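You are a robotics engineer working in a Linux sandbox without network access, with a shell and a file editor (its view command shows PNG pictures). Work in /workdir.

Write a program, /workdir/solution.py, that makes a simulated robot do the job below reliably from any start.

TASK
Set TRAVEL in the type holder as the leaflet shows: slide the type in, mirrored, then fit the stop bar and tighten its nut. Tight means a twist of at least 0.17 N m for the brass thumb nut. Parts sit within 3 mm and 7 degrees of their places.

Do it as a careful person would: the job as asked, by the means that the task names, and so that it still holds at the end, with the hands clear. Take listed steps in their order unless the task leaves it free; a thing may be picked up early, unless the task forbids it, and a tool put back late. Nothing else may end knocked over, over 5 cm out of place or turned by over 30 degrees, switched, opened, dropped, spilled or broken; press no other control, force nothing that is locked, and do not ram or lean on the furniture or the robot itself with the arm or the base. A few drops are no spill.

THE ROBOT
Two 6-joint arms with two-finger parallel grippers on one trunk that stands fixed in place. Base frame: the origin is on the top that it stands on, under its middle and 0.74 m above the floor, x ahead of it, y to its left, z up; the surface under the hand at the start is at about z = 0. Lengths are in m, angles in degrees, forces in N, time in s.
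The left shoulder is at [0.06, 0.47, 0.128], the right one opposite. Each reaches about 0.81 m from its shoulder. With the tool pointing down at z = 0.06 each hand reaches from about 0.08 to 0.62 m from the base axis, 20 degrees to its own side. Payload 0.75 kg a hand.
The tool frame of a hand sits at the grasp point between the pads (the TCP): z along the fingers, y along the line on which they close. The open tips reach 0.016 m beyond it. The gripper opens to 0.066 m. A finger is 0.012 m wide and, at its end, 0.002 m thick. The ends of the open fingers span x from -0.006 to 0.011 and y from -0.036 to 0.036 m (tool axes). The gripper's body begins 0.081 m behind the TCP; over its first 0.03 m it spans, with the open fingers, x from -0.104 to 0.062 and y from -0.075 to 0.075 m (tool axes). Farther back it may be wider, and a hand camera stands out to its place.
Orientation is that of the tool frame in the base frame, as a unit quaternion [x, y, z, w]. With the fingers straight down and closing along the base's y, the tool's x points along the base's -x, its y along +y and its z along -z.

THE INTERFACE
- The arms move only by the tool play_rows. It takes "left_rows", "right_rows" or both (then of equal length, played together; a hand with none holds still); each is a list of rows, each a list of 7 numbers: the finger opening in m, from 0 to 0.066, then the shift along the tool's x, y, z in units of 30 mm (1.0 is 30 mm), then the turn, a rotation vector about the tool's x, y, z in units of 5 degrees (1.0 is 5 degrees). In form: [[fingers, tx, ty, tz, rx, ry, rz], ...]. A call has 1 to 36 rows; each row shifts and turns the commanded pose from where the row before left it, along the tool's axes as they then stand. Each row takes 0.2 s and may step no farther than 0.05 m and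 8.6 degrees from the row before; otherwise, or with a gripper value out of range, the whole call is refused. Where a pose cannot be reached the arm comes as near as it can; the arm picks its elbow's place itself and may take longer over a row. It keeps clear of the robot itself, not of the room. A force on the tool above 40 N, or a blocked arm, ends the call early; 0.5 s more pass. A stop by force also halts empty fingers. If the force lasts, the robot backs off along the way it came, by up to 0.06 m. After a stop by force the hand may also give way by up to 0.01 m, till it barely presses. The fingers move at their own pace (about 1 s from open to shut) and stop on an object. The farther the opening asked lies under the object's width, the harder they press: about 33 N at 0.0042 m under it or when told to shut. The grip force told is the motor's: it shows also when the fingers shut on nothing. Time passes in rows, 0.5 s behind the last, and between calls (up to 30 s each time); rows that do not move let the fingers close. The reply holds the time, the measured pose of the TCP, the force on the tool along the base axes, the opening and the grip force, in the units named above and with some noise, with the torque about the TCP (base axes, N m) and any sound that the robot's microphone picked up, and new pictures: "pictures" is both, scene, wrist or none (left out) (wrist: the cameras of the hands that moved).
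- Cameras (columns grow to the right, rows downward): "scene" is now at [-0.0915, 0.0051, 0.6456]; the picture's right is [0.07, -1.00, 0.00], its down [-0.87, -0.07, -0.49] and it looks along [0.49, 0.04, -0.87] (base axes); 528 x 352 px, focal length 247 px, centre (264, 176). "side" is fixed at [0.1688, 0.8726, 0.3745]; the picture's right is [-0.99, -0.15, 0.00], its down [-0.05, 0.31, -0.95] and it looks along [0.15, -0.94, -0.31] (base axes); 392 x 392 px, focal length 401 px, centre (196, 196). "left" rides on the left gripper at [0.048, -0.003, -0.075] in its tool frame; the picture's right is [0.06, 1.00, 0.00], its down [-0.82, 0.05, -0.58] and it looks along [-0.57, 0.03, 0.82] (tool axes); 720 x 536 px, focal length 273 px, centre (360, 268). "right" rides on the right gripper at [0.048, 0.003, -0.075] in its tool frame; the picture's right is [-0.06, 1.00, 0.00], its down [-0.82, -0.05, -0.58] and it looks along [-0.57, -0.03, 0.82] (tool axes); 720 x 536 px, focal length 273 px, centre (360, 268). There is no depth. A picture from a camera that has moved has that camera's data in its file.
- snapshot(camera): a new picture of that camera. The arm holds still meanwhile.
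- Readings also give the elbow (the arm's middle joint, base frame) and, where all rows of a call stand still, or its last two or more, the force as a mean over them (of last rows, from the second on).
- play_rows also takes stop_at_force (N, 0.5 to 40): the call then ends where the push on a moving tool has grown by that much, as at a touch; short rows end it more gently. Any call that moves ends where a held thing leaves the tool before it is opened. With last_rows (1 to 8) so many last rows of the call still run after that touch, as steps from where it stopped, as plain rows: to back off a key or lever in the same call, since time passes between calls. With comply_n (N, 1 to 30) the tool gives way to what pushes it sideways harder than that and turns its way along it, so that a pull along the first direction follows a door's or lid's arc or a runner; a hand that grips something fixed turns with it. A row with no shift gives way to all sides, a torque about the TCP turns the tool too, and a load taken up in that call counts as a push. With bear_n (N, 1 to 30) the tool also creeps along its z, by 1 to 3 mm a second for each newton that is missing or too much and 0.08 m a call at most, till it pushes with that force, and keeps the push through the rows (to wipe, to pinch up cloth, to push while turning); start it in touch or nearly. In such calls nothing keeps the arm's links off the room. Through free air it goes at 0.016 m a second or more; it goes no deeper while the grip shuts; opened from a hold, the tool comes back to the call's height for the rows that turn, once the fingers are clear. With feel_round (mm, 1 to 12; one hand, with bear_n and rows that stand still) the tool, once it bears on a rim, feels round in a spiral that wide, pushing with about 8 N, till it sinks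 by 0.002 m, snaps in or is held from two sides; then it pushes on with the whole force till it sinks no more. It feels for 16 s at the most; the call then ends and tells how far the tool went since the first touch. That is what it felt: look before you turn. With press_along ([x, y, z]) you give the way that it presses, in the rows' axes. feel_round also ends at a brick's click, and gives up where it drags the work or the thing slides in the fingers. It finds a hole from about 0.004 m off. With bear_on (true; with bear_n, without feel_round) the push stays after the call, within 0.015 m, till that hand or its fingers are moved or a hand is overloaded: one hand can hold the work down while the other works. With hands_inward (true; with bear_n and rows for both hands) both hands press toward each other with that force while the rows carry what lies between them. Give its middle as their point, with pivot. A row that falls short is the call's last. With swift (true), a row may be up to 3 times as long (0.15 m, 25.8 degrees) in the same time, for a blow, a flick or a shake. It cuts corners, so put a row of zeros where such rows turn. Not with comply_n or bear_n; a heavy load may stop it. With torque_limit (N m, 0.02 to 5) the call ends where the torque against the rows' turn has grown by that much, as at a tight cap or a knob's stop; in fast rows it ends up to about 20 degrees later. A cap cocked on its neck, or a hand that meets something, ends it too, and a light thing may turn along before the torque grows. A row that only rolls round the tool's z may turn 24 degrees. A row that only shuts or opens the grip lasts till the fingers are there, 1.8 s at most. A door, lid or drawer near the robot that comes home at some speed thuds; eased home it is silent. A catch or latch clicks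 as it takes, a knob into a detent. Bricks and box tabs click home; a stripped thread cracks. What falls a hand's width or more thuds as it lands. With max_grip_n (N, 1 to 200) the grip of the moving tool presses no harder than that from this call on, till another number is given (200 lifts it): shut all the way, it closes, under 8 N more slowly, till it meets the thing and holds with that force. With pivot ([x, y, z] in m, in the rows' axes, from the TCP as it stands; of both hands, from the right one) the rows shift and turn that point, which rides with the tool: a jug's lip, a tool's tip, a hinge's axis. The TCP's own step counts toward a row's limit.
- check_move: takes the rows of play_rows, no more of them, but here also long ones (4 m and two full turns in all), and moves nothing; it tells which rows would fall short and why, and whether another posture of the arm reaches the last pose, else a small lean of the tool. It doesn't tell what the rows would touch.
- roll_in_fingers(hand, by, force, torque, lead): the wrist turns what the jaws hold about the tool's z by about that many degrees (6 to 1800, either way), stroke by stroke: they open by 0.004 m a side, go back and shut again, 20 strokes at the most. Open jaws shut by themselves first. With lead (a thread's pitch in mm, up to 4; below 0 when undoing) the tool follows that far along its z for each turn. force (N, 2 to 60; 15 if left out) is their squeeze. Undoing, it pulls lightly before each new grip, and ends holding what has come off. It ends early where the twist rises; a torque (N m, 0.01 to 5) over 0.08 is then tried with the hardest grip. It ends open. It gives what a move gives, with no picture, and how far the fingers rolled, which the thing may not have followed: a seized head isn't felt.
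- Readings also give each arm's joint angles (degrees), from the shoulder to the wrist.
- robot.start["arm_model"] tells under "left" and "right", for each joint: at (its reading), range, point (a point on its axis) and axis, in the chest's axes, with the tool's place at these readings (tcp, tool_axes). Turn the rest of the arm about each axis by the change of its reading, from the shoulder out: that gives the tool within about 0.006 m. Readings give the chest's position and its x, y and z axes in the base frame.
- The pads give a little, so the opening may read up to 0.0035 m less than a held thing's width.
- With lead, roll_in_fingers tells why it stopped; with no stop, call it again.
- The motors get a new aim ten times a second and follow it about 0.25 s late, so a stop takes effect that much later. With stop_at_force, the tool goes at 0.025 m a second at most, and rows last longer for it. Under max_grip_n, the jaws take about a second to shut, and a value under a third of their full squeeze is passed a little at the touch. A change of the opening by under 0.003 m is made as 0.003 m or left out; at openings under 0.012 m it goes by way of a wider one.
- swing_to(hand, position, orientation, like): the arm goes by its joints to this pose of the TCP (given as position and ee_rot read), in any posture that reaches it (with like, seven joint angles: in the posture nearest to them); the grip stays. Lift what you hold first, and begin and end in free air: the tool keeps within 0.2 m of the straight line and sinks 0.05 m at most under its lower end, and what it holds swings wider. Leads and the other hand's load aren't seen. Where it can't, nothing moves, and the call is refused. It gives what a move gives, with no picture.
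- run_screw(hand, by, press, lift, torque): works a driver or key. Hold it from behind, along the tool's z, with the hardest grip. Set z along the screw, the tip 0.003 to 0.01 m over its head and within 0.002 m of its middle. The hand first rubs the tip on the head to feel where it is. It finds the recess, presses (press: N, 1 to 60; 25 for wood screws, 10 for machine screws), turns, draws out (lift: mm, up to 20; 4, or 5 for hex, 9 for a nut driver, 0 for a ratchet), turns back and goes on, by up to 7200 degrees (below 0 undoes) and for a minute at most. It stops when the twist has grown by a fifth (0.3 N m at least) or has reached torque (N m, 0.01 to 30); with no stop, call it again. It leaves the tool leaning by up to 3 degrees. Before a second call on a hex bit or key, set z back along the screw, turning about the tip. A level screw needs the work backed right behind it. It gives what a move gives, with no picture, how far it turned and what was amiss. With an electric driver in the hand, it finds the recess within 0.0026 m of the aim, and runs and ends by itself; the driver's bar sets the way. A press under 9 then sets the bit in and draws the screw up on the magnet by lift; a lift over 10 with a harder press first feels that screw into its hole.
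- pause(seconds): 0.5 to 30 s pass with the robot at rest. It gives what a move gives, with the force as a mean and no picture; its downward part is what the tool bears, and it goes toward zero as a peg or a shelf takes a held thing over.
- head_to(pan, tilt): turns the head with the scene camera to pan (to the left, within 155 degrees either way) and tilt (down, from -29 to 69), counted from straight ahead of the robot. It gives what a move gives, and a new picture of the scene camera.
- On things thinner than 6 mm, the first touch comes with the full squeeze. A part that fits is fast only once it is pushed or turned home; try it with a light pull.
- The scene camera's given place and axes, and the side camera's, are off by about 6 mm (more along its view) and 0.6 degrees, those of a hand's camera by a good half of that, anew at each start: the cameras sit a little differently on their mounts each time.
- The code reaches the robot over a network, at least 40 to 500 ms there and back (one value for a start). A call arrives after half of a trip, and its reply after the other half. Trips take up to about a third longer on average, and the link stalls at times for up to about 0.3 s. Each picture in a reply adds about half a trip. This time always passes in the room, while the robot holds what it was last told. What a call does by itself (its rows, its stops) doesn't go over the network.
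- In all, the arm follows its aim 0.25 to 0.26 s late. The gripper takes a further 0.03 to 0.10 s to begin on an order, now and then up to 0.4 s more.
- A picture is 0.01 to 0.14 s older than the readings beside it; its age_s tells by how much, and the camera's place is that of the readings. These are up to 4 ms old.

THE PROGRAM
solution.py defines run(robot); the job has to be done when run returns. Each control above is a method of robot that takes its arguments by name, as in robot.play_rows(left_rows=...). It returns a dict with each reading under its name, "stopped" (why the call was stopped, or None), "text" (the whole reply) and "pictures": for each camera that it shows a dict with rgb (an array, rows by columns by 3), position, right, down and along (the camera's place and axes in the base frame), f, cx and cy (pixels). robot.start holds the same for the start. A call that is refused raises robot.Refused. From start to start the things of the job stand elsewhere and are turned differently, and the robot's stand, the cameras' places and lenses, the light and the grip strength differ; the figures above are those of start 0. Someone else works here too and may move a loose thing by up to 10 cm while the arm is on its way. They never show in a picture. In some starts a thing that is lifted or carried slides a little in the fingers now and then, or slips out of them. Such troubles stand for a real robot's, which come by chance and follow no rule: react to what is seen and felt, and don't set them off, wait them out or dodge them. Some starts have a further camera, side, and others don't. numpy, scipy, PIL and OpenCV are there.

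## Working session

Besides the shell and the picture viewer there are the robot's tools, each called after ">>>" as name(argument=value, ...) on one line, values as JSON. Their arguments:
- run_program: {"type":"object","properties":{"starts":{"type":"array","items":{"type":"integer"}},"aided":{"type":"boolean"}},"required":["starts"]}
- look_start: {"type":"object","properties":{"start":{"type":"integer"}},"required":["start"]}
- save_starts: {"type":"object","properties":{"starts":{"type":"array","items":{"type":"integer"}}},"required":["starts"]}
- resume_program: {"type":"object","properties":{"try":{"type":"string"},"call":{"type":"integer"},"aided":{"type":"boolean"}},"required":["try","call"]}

Start 0 reads:
time: 0.0
left_position: [0.3027, 0.2897, 0.3259]
left_ee_rot: [0.001, 1.0, 0.006, -0.008]
left_contact_force: [0.4, 0.3, -0.4]
left_wrist_torque: [-0.02, 0.04, -0.01]
left_width: 0.066
left_grip_force: 0.1
left_joint angles: [36.6, -7.3, 0.0, 79.4, 0.0, 109.1, 36.5]
left_elbow: [0.077, 0.458, 0.4329]
right_position: [0.3947, -0.4698, 0.2027]
right_ee_rot: [-0.003, 1.0, 0.0, -0.01]
right_contact_force: [0.0, 0.7, -0.7]
right_wrist_torque: [-0.03, 0.01, -0.01]
right_width: 0.066
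right_grip_force: 0.0
right_joint angles: [0.1, -3.7, 0.0, 99.2, 0.0, 85.6, -0.4]
right_elbow: [0.1, -0.4701, 0.431]
chest position: [0.0, -0.0001, 0.128]
chest axes: [[1.0, 0.0, 0.0], [0.0, 1.0, 0.0], [0.0, 0.0, 1.0]]
head pan, tilt: [4.3, 60.8]
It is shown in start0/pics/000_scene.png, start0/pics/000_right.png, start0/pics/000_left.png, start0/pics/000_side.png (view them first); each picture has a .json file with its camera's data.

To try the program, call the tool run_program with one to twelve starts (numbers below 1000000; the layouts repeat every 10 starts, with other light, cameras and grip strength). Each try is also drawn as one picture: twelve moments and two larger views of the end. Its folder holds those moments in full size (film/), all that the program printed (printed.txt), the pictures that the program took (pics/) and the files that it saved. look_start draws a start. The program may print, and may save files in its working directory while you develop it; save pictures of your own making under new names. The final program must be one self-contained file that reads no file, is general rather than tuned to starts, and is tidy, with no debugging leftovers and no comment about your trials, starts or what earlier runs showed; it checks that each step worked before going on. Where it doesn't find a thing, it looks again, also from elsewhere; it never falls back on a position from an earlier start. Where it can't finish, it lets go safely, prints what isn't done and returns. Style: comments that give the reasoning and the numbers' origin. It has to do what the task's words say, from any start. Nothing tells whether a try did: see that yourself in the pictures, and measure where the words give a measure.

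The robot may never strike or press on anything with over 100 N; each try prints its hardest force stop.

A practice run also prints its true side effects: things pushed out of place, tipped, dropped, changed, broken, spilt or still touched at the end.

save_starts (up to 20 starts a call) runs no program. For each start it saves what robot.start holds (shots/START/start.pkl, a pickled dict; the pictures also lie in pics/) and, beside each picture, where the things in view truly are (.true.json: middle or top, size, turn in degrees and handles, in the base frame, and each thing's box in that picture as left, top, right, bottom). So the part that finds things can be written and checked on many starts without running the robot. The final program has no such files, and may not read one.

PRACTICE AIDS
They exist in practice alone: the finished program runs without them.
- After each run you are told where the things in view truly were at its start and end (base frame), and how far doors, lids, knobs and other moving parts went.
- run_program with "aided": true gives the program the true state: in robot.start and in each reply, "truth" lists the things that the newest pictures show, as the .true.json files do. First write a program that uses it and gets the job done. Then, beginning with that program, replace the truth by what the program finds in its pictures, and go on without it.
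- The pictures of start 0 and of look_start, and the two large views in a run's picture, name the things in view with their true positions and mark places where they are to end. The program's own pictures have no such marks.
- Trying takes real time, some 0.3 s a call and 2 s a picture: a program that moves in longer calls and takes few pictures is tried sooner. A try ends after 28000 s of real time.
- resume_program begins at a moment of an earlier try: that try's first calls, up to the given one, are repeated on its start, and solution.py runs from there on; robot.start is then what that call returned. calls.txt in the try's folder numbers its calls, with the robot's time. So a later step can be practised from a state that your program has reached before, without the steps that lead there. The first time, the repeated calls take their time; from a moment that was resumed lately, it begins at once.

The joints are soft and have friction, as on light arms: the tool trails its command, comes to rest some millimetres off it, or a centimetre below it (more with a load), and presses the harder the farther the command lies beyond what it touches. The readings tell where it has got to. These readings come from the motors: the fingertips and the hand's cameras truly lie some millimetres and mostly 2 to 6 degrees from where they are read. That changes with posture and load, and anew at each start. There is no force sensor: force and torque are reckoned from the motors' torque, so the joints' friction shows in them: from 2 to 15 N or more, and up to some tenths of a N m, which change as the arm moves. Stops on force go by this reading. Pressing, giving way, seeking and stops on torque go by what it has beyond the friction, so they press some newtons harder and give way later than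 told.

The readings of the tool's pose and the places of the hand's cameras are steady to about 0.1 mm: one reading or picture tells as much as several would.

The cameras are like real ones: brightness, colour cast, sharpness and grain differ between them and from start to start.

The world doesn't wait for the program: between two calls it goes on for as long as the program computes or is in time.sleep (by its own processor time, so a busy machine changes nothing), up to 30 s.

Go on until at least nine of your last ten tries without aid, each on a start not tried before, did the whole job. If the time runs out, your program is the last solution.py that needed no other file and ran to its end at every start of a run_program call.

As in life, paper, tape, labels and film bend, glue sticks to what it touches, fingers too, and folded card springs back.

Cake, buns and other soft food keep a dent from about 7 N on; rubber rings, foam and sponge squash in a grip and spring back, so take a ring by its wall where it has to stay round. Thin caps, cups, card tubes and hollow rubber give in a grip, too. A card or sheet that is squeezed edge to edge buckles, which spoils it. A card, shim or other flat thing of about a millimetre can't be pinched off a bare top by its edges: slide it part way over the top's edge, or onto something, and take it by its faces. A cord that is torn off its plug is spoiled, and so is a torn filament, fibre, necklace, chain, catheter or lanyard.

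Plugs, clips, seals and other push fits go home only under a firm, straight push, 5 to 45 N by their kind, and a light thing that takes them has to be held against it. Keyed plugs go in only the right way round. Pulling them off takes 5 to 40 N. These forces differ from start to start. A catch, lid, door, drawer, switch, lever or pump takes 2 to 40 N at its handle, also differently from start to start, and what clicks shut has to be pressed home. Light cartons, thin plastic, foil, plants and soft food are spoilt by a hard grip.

```bash
cd /workdir; ls -laR . | head -50; cat start0/pics/*.json; nproc; free -g; python3 -V
```

```text
.:
total 16
drwxr-xr-x  4 agent agent 4096 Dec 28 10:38 .
drwxr-xr-x 22 root  root  4096 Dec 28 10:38 ..
drwxr-xr-x  2 agent agent 4096 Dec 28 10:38 pics
drwxr-xr-x  3 agent agent 4096 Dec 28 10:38 start0

./pics:
total 8
drwxr-xr-x 2 agent agent 4096 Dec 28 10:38 .
drwxr-xr-x 4 agent agent 4096 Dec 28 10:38 ..

./start0:
total 12
drwxr-xr-x 3 agent agent 4096 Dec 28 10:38 .
drwxr-xr-x 4 agent agent 4096 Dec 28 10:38 ..
drwxr-xr-x 2 agent agent 4096 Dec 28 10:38 pics

./start0/pics:
total 1608
drwxr-xr-x 2 agent agent   4096 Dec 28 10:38 .
drwxr-xr-x 3 agent agent   4096 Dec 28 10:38 ..
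-rw-r--r-- 1 agent agent    198 Jan  1  1970 000_left.json
-rw-r--r-- 1 agent agent 526089 Jan  1  1970 000_left.png
-rw-r--r-- 1 agent agent    199 Jan  1  1970 000_right.json
-rw-r--r-- 1 agent agent 489542 Jan  1  1970 000_right.png
-rw-r--r-- 1 agent agent    199 Jan  1  1970 000_scene.json
-rw-r--r-- 1 agent agent 314861 Jan  1  1970 000_scene.png
-rw-r--r-- 1 agent agent    198 Jan  1  1970 000_side.json
-rw-r--r-- 1 agent agent 284531 Jan  1  1970 000_side.png
{"position": [0.2557, 0.2858, 0.4014], "right": [-0.0585, 0.9982, 0.0125], "down": [0.8251, 0.0414, 0.5634], "along": [0.5618, 0.0433, -0.8261], "f": 272.9, "cx": 360.0, "cy": 268.0, "age_s": 0.036}{"position": [0.3482, -0.4676, 0.2777], "right": [0.0525, 0.9986, -0.0019], "down": [0.8271, -0.0424, 0.5605], "along": [0.5597, -0.031, -0.8282], "f": 272.9, "cx": 360.0, "cy": 268.0, "age_s": 0.03}{"position": [-0.0915, 0.0051, 0.6456], "right": [0.0746, -0.9972, 0.0], "down": [-0.8701, -0.0651, -0.4886], "along": [0.4872, 0.0364, -0.8725], "f": 246.7, "cx": 264.0, "cy": 176.0, "age_s": 0.045}{"position": [0.1688, 0.8726, 0.3745], "right": [-0.9882, -0.1529, 0.0], "down": [-0.048, 0.3101, -0.9495], "along": [0.1451, -0.9383, -0.3138], "f": 401.2, "cx": 196.0, "cy": 196.0, "age_s": 0.035}2
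               total        used        free      shared  buff/cache   available
Mem:               3           0           3           0           0           3
Swap:              0           0           0
Python 3.13.15
```

View /workdir/start0/pics/000_scene.png

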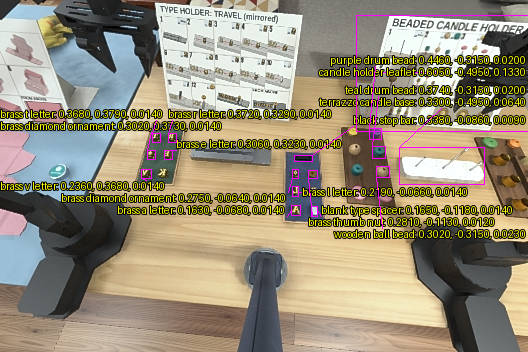

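View /workdir/start0/pics/000_right.png

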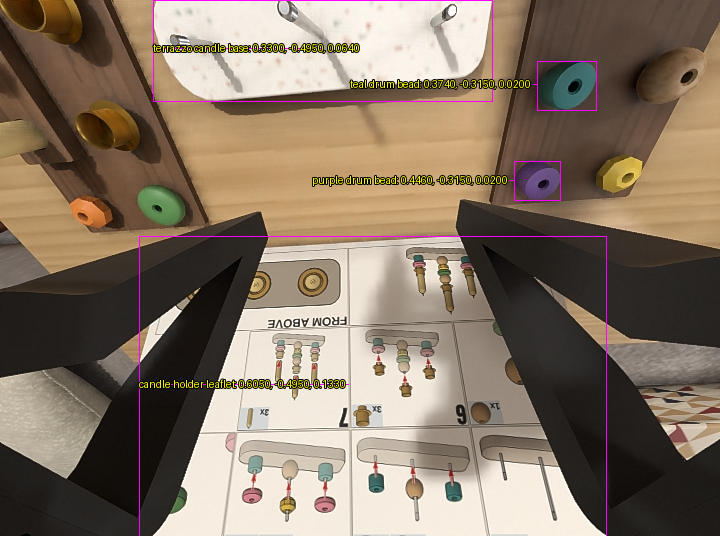

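View /workdir/start0/pics/000_left.png

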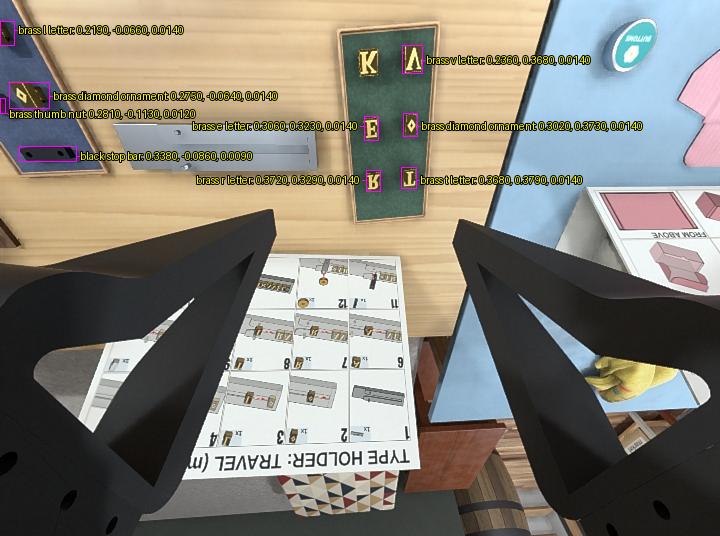

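View /workdir/start0/pics/000_side.png

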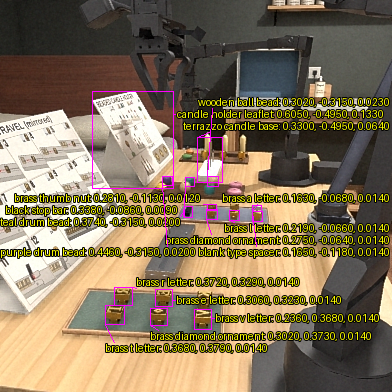

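>>> save_starts(starts=[0,1,2,3,4,5,6,7,8,9,10,11,12,13,14,15,16,17,18,19])

```text
shots/0: start.pkl, pics/000_scene.true.json, pics/000_right.true.json, pics/000_left.true.json, pics/000_side.true.json
shots/1: start.pkl, pics/000_scene.true.json, pics/000_right.true.json, pics/000_left.true.json, pics/000_side.true.json
shots/2: start.pkl, pics/000_scene.true.json, pics/000_right.true.json, pics/000_left.true.json, pics/000_side.true.json
shots/3: start.pkl, pics/000_scene.true.json, pics/000_right.true.json, pics/000_left.true.json, pics/000_side.true.json
shots/4: start.pkl, pics/000_scene.true.json, pics/000_right.true.json, pics/000_left.true.json, pics/000_side.true.json
shots/5: start.pkl, pics/000_scene.true.json, pics/000_right.true.json, pics/000_left.true.json, pics/000_side.true.json
shots/6: start.pkl, pics/000_scene.true.json, pics/000_right.true.json, pics/000_left.true.json, pics/000_side.true.json
shots/7: start.pkl, pics/000_scene.true.json, pics/000_right.true.json, pics/000_left.true.json, pics/000_side.true.json
shots/8: start.pkl, pics/000_scene.true.json, pics/000_right.true.json, pics/000_left.true.json, pics/000_side.true.json
shots/9: start.pkl, pics/000_scene.true.json, pics/000_right.true.json, pics/000_left.true.json, pics/000_side.true.json
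shots/10: start.pkl, pics/000_scene.true.json, pics/000_right.true.json, pics/000_left.true.json, pics/000_side.true.json
shots/11: start.pkl, pics/000_scene.true.json, pics/000_right.true.json, pics/000_left.true.json, pics/000_side.true.json
shots/12: start.pkl, pics/000_scene.true.json, pics/000_right.true.json, pics/000_left.true.json, pics/000_side.true.json
shots/13: start.pkl, pics/000_scene.true.json, pics/000_right.true.json, pics/000_left.true.json, pics/000_side.true.json
shots/14: start.pkl, pics/000_scene.true.json, pics/000_right.true.json, pics/000_left.true.json, pics/000_side.true.json
shots/15: start.pkl, pics/000_scene.true.json, pics/000_right.true.json, pics/000_left.true.json, pics/000_side.true.json
shots/16: start.pkl, pics/000_scene.true.json, pics/000_right.true.json, pics/000_left.true.json, pics/000_side.true.json
shots/17: start.pkl, pics/000_scene.true.json, pics/000_right.true.json, pics/000_left.true.json, pics/000_side.true.json
shots/18: start.pkl, pics/000_scene.true.json, pics/000_right.true.json, pics/000_left.true.json, pics/000_side.true.json
shots/19: start.pkl, pics/000_scene.true.json, pics/000_right.true.json, pics/000_left.true.json, pics/000_side.true.json
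```

```bash
cd /workdir; ls -R shots/0; for f in shots/0/pics/*.true.json; do echo $f; cat $f; echo; done; python3 -c "
import pickle
d=pickle.load(open('shots/0/start.pkl','rb'))
for k,v in d.items():
    if k=='pictures':
        for c,p in v.items(): print(c,{a:(b.shape if a=='rgb' else b) for a,b in p.items()})
    else: print(k,repr(v))
"; pip list 2>/dev/null
```

```text
shots/0:
pics
start.pkl

shots/0/pics:
000_left.json
000_left.png
000_left.true.json
000_right.json
000_right.png
000_right.true.json
000_scene.json
000_scene.png
000_scene.true.json
000_side.json
000_side.png
000_side.true.json
shots/0/pics/000_left.true.json
{"time_s": 0.0, "things": [{"name": "brass diamond ornament", "centre": [0.302, 0.373, 0.014], "size": [0.014, 0.024, 0.021], "yaw": -85.0, "tilt": 0, "foot_top_z": [0.004, 0.025], "box": [403, 113, 417, 136]}, {"name": "brass l letter", "centre": [0.219, -0.066, 0.014], "size": [0.015, 0.024, 0.021], "yaw": -88.0, "tilt": 0, "foot_top_z": [0.004, 0.025], "box": [0, 21, 14, 45]}, {"name": "brass e letter", "centre": [0.306, 0.323, 0.014], "size": [0.016, 0.024, 0.021], "yaw": -85.0, "tilt": 0, "foot_top_z": [0.004, 0.025], "box": [364, 116, 378, 140]}, {"name": "brass v letter", "centre": [0.236, 0.368, 0.014], "size": [0.019, 0.024, 0.021], "yaw": -85.0, "tilt": 0, "foot_top_z": [0.004, 0.025], "box": [402, 45, 422, 73]}, {"name": "brass a letter", "centre": [0.163, -0.068, 0.014], "size": [0.02, 0.024, 0.021], "yaw": -88.0, "tilt": 0, "foot_top_z": [0.004, 0.025]}, {"name": "brass r letter", "centre": [0.372, 0.329, 0.014], "size": [0.018, 0.024, 0.021], "yaw": -85.0, "tilt": 0, "foot_top_z": [0.004, 0.025], "box": [366, 170, 380, 191]}, {"name": "brass t letter", "centre": [0.368, 0.379, 0.014], "size": [0.017, 0.024, 0.021], "yaw": -85.0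, "tilt": 0, "foot_top_z": [0.004, 0.025], "box": [401, 167, 416, 188]}, {"name": "brass diamond ornament", "centre": [0.275, -0.064, 0.014], "size": [0.014, 0.024, 0.021], "yaw": -88.0, "tilt": 0, "foot_top_z": [0.004, 0.025], "box": [9, 82, 49, 108]}, {"name": "blank type spacer", "centre": [0.165, -0.118, 0.014], "size": [0.012, 0.024, 0.019], "yaw": -88.0, "tilt": 0, "foot_top_z": [0.004, 0.023]}, {"name": "black stop bar", "centre": [0.338, -0.086, 0.009], "size": [0.014, 0.054, 0.01], "yaw": 2.0, "tilt": 0, "foot_top_z": [0.004, 0.014], "box": [19, 146, 76, 161]}, {"name": "brass thumb nut", "centre": [0.281, -0.113, 0.012], "size": [0.025, 0.024, 0.015], "yaw": -178.0, "tilt": 0, "foot_top_z": [0.004, 0.019], "box": [0, 98, 5, 113]}, {"name": "terrazzo candle base", "centre": [0.33, -0.495, 0.064], "size": [0.23, 0.066, 0.128], "yaw": -90.0, "tilt": 0, "foot_top_z": [0.0, 0.128]}, {"name": "candle holder leaflet", "centre": [0.605, -0.495, 0.133], "size": [0.42, 0.193, 0.265], "yaw": -90.0, "tilt": 0, "foot_top_z": [0.0, 0.265]}, {"name": "teal drum bead", "centre": [0.374, -0.315, 0.02], "size": [0.03, 0.029, 0.024], "yaw": -90.0, "tilt": 0, "foot_top_z": [0.008, 0.032]}, {"name": "purple drum bead", "centre": [0.446, -0.315, 0.02], "size": [0.03, 0.029, 0.024], "yaw": -90.0, "tilt": 0, "foot_top_z": [0.008, 0.032]}, {"name": "wooden ball bead", "centre": [0.302, -0.315, 0.023], "size": [0.034, 0.032, 0.03], "yaw": -90.0, "tilt": 0, "foot_top_z": [0.008, 0.038]}]}
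shots/0/pics/000_right.true.json
{"time_s": 0.0, "things": [{"name": "brass diamond ornament", "centre": [0.302, 0.373, 0.014], "size": [0.014, 0.024, 0.021], "yaw": -85.0, "tilt": 0, "foot_top_z": [0.004, 0.025]}, {"name": "brass l letter", "centre": [0.219, -0.066, 0.014], "size": [0.015, 0.024, 0.021], "yaw": -88.0, "tilt": 0, "foot_top_z": [0.004, 0.025]}, {"name": "brass e letter", "centre": [0.306, 0.323, 0.014], "size": [0.016, 0.024, 0.021], "yaw": -85.0, "tilt": 0, "foot_top_z": [0.004, 0.025]}, {"name": "brass v letter", "centre": [0.236, 0.368, 0.014], "size": [0.019, 0.024, 0.021], "yaw": -85.0, "tilt": 0, "foot_top_z": [0.004, 0.025]}, {"name": "brass a letter", "centre": [0.163, -0.068, 0.014], "size": [0.02, 0.024, 0.021], "yaw": -88.0, "tilt": 0, "foot_top_z": [0.004, 0.025]}, {"name": "brass r letter", "centre": [0.372, 0.329, 0.014], "size": [0.018, 0.024, 0.021], "yaw": -85.0, "tilt": 0, "foot_top_z": [0.004, 0.025]}, {"name": "brass t letter", "centre": [0.368, 0.379, 0.014], "size": [0.017, 0.024, 0.021], "yaw": -85.0, "tilt": 0, "foot_top_z": [0.004, 0.025]}, {"name": "brass diamond ornament", "centre": [0.275, -0.064, 0.014], "size": [0.014, 0.024, 0.021], "yaw": -88.0, "tilt": 0, "foot_top_z": [0.004, 0.025]}, {"name": "blank type spacer", "centre": [0.165, -0.118, 0.014], "size": [0.012, 0.024, 0.019], "yaw": -88.0, "tilt": 0, "foot_top_z": [0.004, 0.023]}, {"name": "black stop bar", "centre": [0.338, -0.086, 0.009], "size": [0.014, 0.054, 0.01], "yaw": 2.0, "tilt": 0, "foot_top_z": [0.004, 0.014]}, {"name": "brass thumb nut", "centre": [0.281, -0.113, 0.012], "size": [0.025, 0.024, 0.015], "yaw": -178.0, "tilt": 0, "foot_top_z": [0.004, 0.019]}, {"name": "terrazzo candle base", "centre": [0.33, -0.495, 0.064], "size": [0.23, 0.066, 0.128], "yaw":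 -90.0, "tilt": 0, "foot_top_z": [0.0, 0.128], "box": [153, 0, 492, 101]}, {"name": "candle holder leaflet", "centre": [0.605, -0.495, 0.133], "size": [0.42, 0.193, 0.265], "yaw": -90.0, "tilt": 0, "foot_top_z": [0.0, 0.265], "box": [139, 236, 606, 536]}, {"name": "teal drum bead", "centre": [0.374, -0.315, 0.02], "size": [0.03, 0.029, 0.024], "yaw": -90.0, "tilt": 0, "foot_top_z": [0.008, 0.032], "box": [537, 61, 596, 110]}, {"name": "purple drum bead", "centre": [0.446, -0.315, 0.02], "size": [0.03, 0.029, 0.024], "yaw": -90.0, "tilt": 0, "foot_top_z": [0.008, 0.032], "box": [514, 161, 560, 200]}, {"name": "wooden ball bead", "centre": [0.302, -0.315, 0.023], "size": [0.034, 0.032, 0.03], "yaw": -90.0, "tilt": 0, "foot_top_z": [0.008, 0.038]}]}
shots/0/pics/000_scene.true.json
{"time_s": 0.0, "things": [{"name": "brass diamond ornament", "centre": [0.302, 0.373, 0.014], "size": [0.014, 0.024, 0.021], "yaw": -85.0, "tilt": 0, "foot_top_z": [0.004, 0.025], "box": [147, 150, 155, 159]}, {"name": "brass l letter", "centre": [0.219, -0.066, 0.014], "size": [0.015, 0.024, 0.021], "yaw": -88.0, "tilt": 0, "foot_top_z": [0.004, 0.025], "box": [292, 186, 298, 196]}, {"name": "brass e letter", "centre": [0.306, 0.323, 0.014], "size": [0.016, 0.024, 0.021], "yaw": -85.0, "tilt": 0, "foot_top_z": [0.004, 0.025], "box": [164, 150, 172, 159]}, {"name": "brass v letter", "centre": [0.236, 0.368, 0.014], "size": [0.019, 0.024, 0.021], "yaw": -85.0, "tilt": 0, "foot_top_z": [0.004, 0.025], "box": [141, 169, 151, 178]}, {"name": "brass a letter", "centre": [0.163, -0.068, 0.014], "size": [0.02, 0.024, 0.021], "yaw": -88.0, "tilt": 0, "foot_top_z": [0.004, 0.025], "box": [291, 205, 300, 215]}, {"name": "brass r letter", "centre": [0.372, 0.329, 0.014], "size": [0.018, 0.024, 0.021], "yaw":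 -85.0, "tilt": 0, "foot_top_z": [0.004, 0.025], "box": [168, 133, 176, 142]}, {"name": "brass t letter", "centre": [0.368, 0.379, 0.014], "size": [0.017, 0.024, 0.021], "yaw": -85.0, "tilt": 0, "foot_top_z": [0.004, 0.025], "box": [152, 133, 160, 142]}, {"name": "brass diamond ornament", "centre": [0.275, -0.064, 0.014], "size": [0.014, 0.024, 0.021], "yaw": -88.0, "tilt": 0, "foot_top_z": [0.004, 0.025], "box": [292, 169, 298, 178]}, {"name": "blank type spacer", "centre": [0.165, -0.118, 0.014], "size": [0.012, 0.024, 0.019], "yaw": -88.0, "tilt": 0, "foot_top_z": [0.004, 0.023], "box": [311, 206, 317, 216]}, {"name": "black stop bar", "centre": [0.338, -0.086, 0.009], "size": [0.014, 0.054, 0.01], "yaw": 2.0, "tilt": 0, "foot_top_z": [0.004, 0.014], "box": [294, 155, 312, 161]}, {"name": "brass thumb nut", "centre": [0.281, -0.113, 0.012], "size": [0.025, 0.024, 0.015], "yaw": -178.0, "tilt": 0, "foot_top_z": [0.004, 0.019], "box": [308, 170, 317, 178]}, {"name": "terrazzo candle base", "centre": [0.33, -0.495, 0.064], "size": [0.23, 0.066, 0.128], "yaw": -90.0, "tilt": 0, "foot_top_z": [0.0, 0.128], "box": [399, 147, 484, 184]}, {"name": "candle holder leaflet", "centre": [0.605, -0.495, 0.133], "size": [0.42, 0.193, 0.265], "yaw": -90.0, "tilt": 0, "foot_top_z": [0.0, 0.265], "box": [356, 15, 528, 131]}, {"name": "teal drum bead", "centre": [0.374, -0.315, 0.02], "size": [0.03, 0.029, 0.024], "yaw": -90.0, "tilt": 0, "foot_top_z": [0.008, 0.032], "box": [372, 146, 385, 158]}, {"name": "purple drum bead", "centre": [0.446, -0.315, 0.02], "size": [0.03, 0.029, 0.024], "yaw": -90.0, "tilt": 0, "foot_top_z": [0.008, 0.032], "box": [369, 128, 381, 139]}, {"name": "wooden ball bead", "centre": [0.302, -0.315, 0.023], "size": [0.034, 0.032, 0.03], "yaw": -90.0, "tilt": 0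, "foot_top_z": [0.008, 0.038], "box": [376, 166, 389, 177]}]}
shots/0/pics/000_side.true.json
{"time_s": 0.0, "things": [{"name": "brass diamond ornament", "centre": [0.302, 0.373, 0.014], "size": [0.014, 0.024, 0.021], "yaw": -85.0, "tilt": 0, "foot_top_z": [0.004, 0.025], "box": [150, 308, 167, 325]}, {"name": "brass l letter", "centre": [0.219, -0.066, 0.014], "size": [0.015, 0.024, 0.021], "yaw": -88.0, "tilt": 0, "foot_top_z": [0.004, 0.025], "box": [229, 210, 239, 220]}, {"name": "brass e letter", "centre": [0.306, 0.323, 0.014], "size": [0.016, 0.024, 0.021], "yaw": -85.0, "tilt": 0, "foot_top_z": [0.004, 0.025], "box": [155, 289, 172, 306]}, {"name": "brass v letter", "centre": [0.236, 0.368, 0.014], "size": [0.019, 0.024, 0.021], "yaw": -85.0, "tilt": 0, "foot_top_z": [0.004, 0.025], "box": [194, 309, 211, 329]}, {"name": "brass a letter", "centre": [0.163, -0.068, 0.014], "size": [0.02, 0.024, 0.021], "yaw": -88.0, "tilt": 0, "foot_top_z": [0.004, 0.025], "box": [252, 211, 262, 221]}, {"name": "brass r letter", "centre": [0.372, 0.329, 0.014], "size": [0.018, 0.024, 0.021], "yaw": -85.0, "tilt": 0, "foot_top_z": [0.004, 0.025], "box": [114, 287, 132, 305]}, {"name": "brass t letter", "centre": [0.368, 0.379, 0.014], "size": [0.017, 0.024, 0.021], "yaw": -85.0, "tilt": 0, "foot_top_z": [0.004, 0.025], "box": [105, 305, 124, 324]}, {"name": "brass diamond ornament", "centre": [0.275, -0.064, 0.014], "size": [0.014, 0.024, 0.021], "yaw": -88.0, "tilt": 0, "foot_top_z": [0.004, 0.025], "box": [206, 209, 217, 219]}, {"name": "blank type spacer", "centre": [0.165, -0.118, 0.014], "size": [0.012, 0.024, 0.019], "yaw": -88.0, "tilt": 0, "foot_top_z": [0.004, 0.023], "box": [252, 205, 261, 211]}, {"name": "black stop bar", "centre": [0.338, -0.086, 0.009], "size": [0.014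, 0.054, 0.01], "yaw": 2.0, "tilt": 0, "foot_top_z": [0.004, 0.014], "box": [184, 206, 192, 217]}, {"name": "brass thumb nut", "centre": [0.281, -0.113, 0.012], "size": [0.025, 0.024, 0.015], "yaw": -178.0, "tilt": 0, "foot_top_z": [0.004, 0.019], "box": [207, 204, 216, 210]}, {"name": "terrazzo candle base", "centre": [0.33, -0.495, 0.064], "size": [0.23, 0.066, 0.128], "yaw": -90.0, "tilt": 0, "foot_top_z": [0.0, 0.128], "box": [197, 137, 222, 182]}, {"name": "candle holder leaflet", "centre": [0.605, -0.495, 0.133], "size": [0.42, 0.193, 0.265], "yaw": -90.0, "tilt": 0, "foot_top_z": [0.0, 0.265], "box": [92, 91, 173, 188]}, {"name": "teal drum bead", "centre": [0.374, -0.315, 0.02], "size": [0.03, 0.029, 0.024], "yaw": -90.0, "tilt": 0, "foot_top_z": [0.008, 0.032], "box": [185, 177, 194, 186]}, {"name": "purple drum bead", "centre": [0.446, -0.315, 0.02], "size": [0.03, 0.029, 0.024], "yaw": -90.0, "tilt": 0, "foot_top_z": [0.008, 0.032], "box": [162, 176, 172, 185]}, {"name": "wooden ball bead", "centre": [0.302, -0.315, 0.023], "size": [0.034, 0.032, 0.03], "yaw": -90.0, "tilt": 0, "foot_top_z": [0.008, 0.038], "box": [207, 176, 218, 186]}]}
stopped None
text 'time: 0.0\nleft_position: [0.3027, 0.2897, 0.3259]\nleft_ee_rot: [0.001, 1.0, 0.006, -0.008]\nleft_contact_force: [0.4, 0.3, -0.4]\nleft_wrist_torque: [-0.02, 0.04, -0.01]\nleft_width: 0.066\nleft_grip_force: 0.1\nleft_joint angles: [36.6, -7.3, 0.0, 79.4, 0.0, 109.1, 36.5]\nleft_elbow: [0.077, 0.458, 0.4329]\nright_position: [0.3947, -0.4698, 0.2027]\nright_ee_rot: [-0.003, 1.0, 0.0, -0.01]\nright_contact_force: [0.0, 0.7, -0.7]\nright_wrist_torque: [-0.03, 0.01, -0.01]\nright_width: 0.066\nright_grip_force: 0.0\nright_joint angles: [0.1, -3.7, 0.0, 99.2, 0.0, 85.6, -0.4]\nright_elbow: [0.1, -0.4701, 0.431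]\nchest position: [0.0, -0.0001, 0.128]\nchest axes: [[1.0, 0.0, 0.0], [0.0, 1.0, 0.0], [0.0, 0.0, 1.0]]\nhead pan, tilt: [4.3, 60.8]'
time 0.0
left_position [0.3027, 0.2897, 0.3259]
left_ee_rot [0.001, 1.0, 0.006, -0.008]
left_contact_force [0.4, 0.3, -0.4]
left_wrist_torque [-0.02, 0.04, -0.01]
left_width 0.066
left_grip_force 0.1
left_joint angles [36.6, -7.3, 0.0, 79.4, 0.0, 109.1, 36.5]
left_elbow [0.077, 0.458, 0.4329]
right_position [0.3947, -0.4698, 0.2027]
right_ee_rot [-0.003, 1.0, 0.0, -0.01]
right_contact_force [0.0, 0.7, -0.7]
right_wrist_torque [-0.03, 0.01, -0.01]
right_width 0.066
right_grip_force 0.0
right_joint angles [0.1, -3.7, 0.0, 99.2, 0.0, 85.6, -0.4]
right_elbow [0.1, -0.4701, 0.431]
chest position [0.0, -0.0001, 0.128]
chest axes [[1.0, 0.0, 0.0], [0.0, 1.0, 0.0], [0.0, 0.0, 1.0]]
head pan, tilt [4.3, 60.8]
scene {'position': array([-0.0915,  0.0051,  0.6456]), 'right': array([ 0.0746, -0.9972,  0.    ]), 'down': array([-0.8701, -0.0651, -0.4886]), 'along': array([ 0.4872,  0.0364, -0.8725]), 'f': 246.7, 'cx': 264.0, 'cy': 176.0, 'age_s': 0.045, 'rgb': (352, 528, 3)}
right {'position': array([ 0.3482, -0.4676,  0.2777]), 'right': array([ 0.0525,  0.9986, -0.0019]), 'down': array([ 0.8271, -0.0424,  0.5605]), 'along': array([ 0.5597, -0.031 , -0.8282]), 'f': 272.9, 'cx': 360.0, 'cy': 268.0, 'age_s': 0.03, 'rgb': (536, 720, 3)}
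left {'position': array([0.2557, 0.2858, 0.4014]), 'right': array([-0.0585,  0.9982,  0.0125]), 'down': array([0.8251, 0.0414, 0.5634]), 'along': array([ 0.5618,  0.0433, -0.8261]), 'f': 272.9, 'cx': 360.0, 'cy': 268.0, 'age_s': 0.036, 'rgb': (536, 720, 3)}
side {'position': array([0.1688, 0.8726, 0.3745]), 'right': array([-0.9882, -0.1529,  0.    ]), 'down': array([-0.048 ,  0.3101, -0.9495]), 'along': array([ 0.1451, -0.9383, -0.3138]), 'f': 401.2, 'cx': 196.0, 'cy': 196.0, 'age_s': 0.035, 'rgb': (392, 392, 3)}
arm_model {'left': {'at': [36.59, -7.33, 0.0, 79.42, 0.01, 109.06, 36.48], 'range': [[-175.0, 175.0], [-104.0, 70.0], [0.0, 0.0], [2.0, 178.0], [-175.0, 175.0], [-105.0, 126.0], [-175.0, 175.0]], 'point': [[0.06, 0.47, -0.048], [0.06, 0.47, 0.0], [0.06, 0.47, 0.0], [0.0767, 0.4576, 0.3052], [0.2295, 0.3442, 0.3667], [0.3059, 0.2874, 0.3974], [0.3042, 0.2887, 0.2927]], 'axis': [[0.0, 0.0, -1.0], [0.5961, 0.8029, 0.0], [0.0, 0.0, 0.0], [0.5961, 0.8029, 0.0], [-0.764, 0.5672, -0.3075], [0.5961, 0.8029, -0.0002], [0.0162, -0.0118, 0.9998]], 'slides': [False, False, False, False, False, False, False], 'tcp': [0.3027, 0.2898, 0.1977], 'tool_axes': [[-0.9999, 0.0011, 0.0154], [0.0013, 0.9999, 0.0118], [-0.0154, 0.0118, -0.9998]]}, 'right': {'at': [0.06, -3.71, 0.0, 99.24, -0.05, 85.56, -0.38], 'range': [[-175.0, 175.0], [-104.0, 70.0], [0.0, 0.0], [2.0, 178.0], [-175.0, 175.0], [-105.0, 126.0], [-175.0, 175.0]], 'point': [[0.06, -0.47, -0.048], [0.06, -0.47, 0.0], [0.06, -0.47, 0.0], [0.1, -0.47, 0.3033], [0.2991, -0.4697, 0.284], [0.3986, -0.4696, 0.2743], [0.3966, -0.4697, 0.1696]], 'axis': [[0.0, 0.0, 1.0], [-0.0011, 1.0, 0.0], [0.0, 0.0, 0.0], [-0.0011, 1.0, 0.0], [0.9953, 0.0011, -0.0965], [-0.0012, 1.0, -0.0008], [-0.0192, -0.0008, -0.9998]], 'slides': [False, False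, False, False, False, False, False], 'tcp': [0.3949, -0.4698, 0.0746], 'tool_axes': [[-0.9998, -0.0071, 0.0184], [-0.0071, 1.0, -0.0007], [-0.0184, -0.0008, -0.9998]]}}
```

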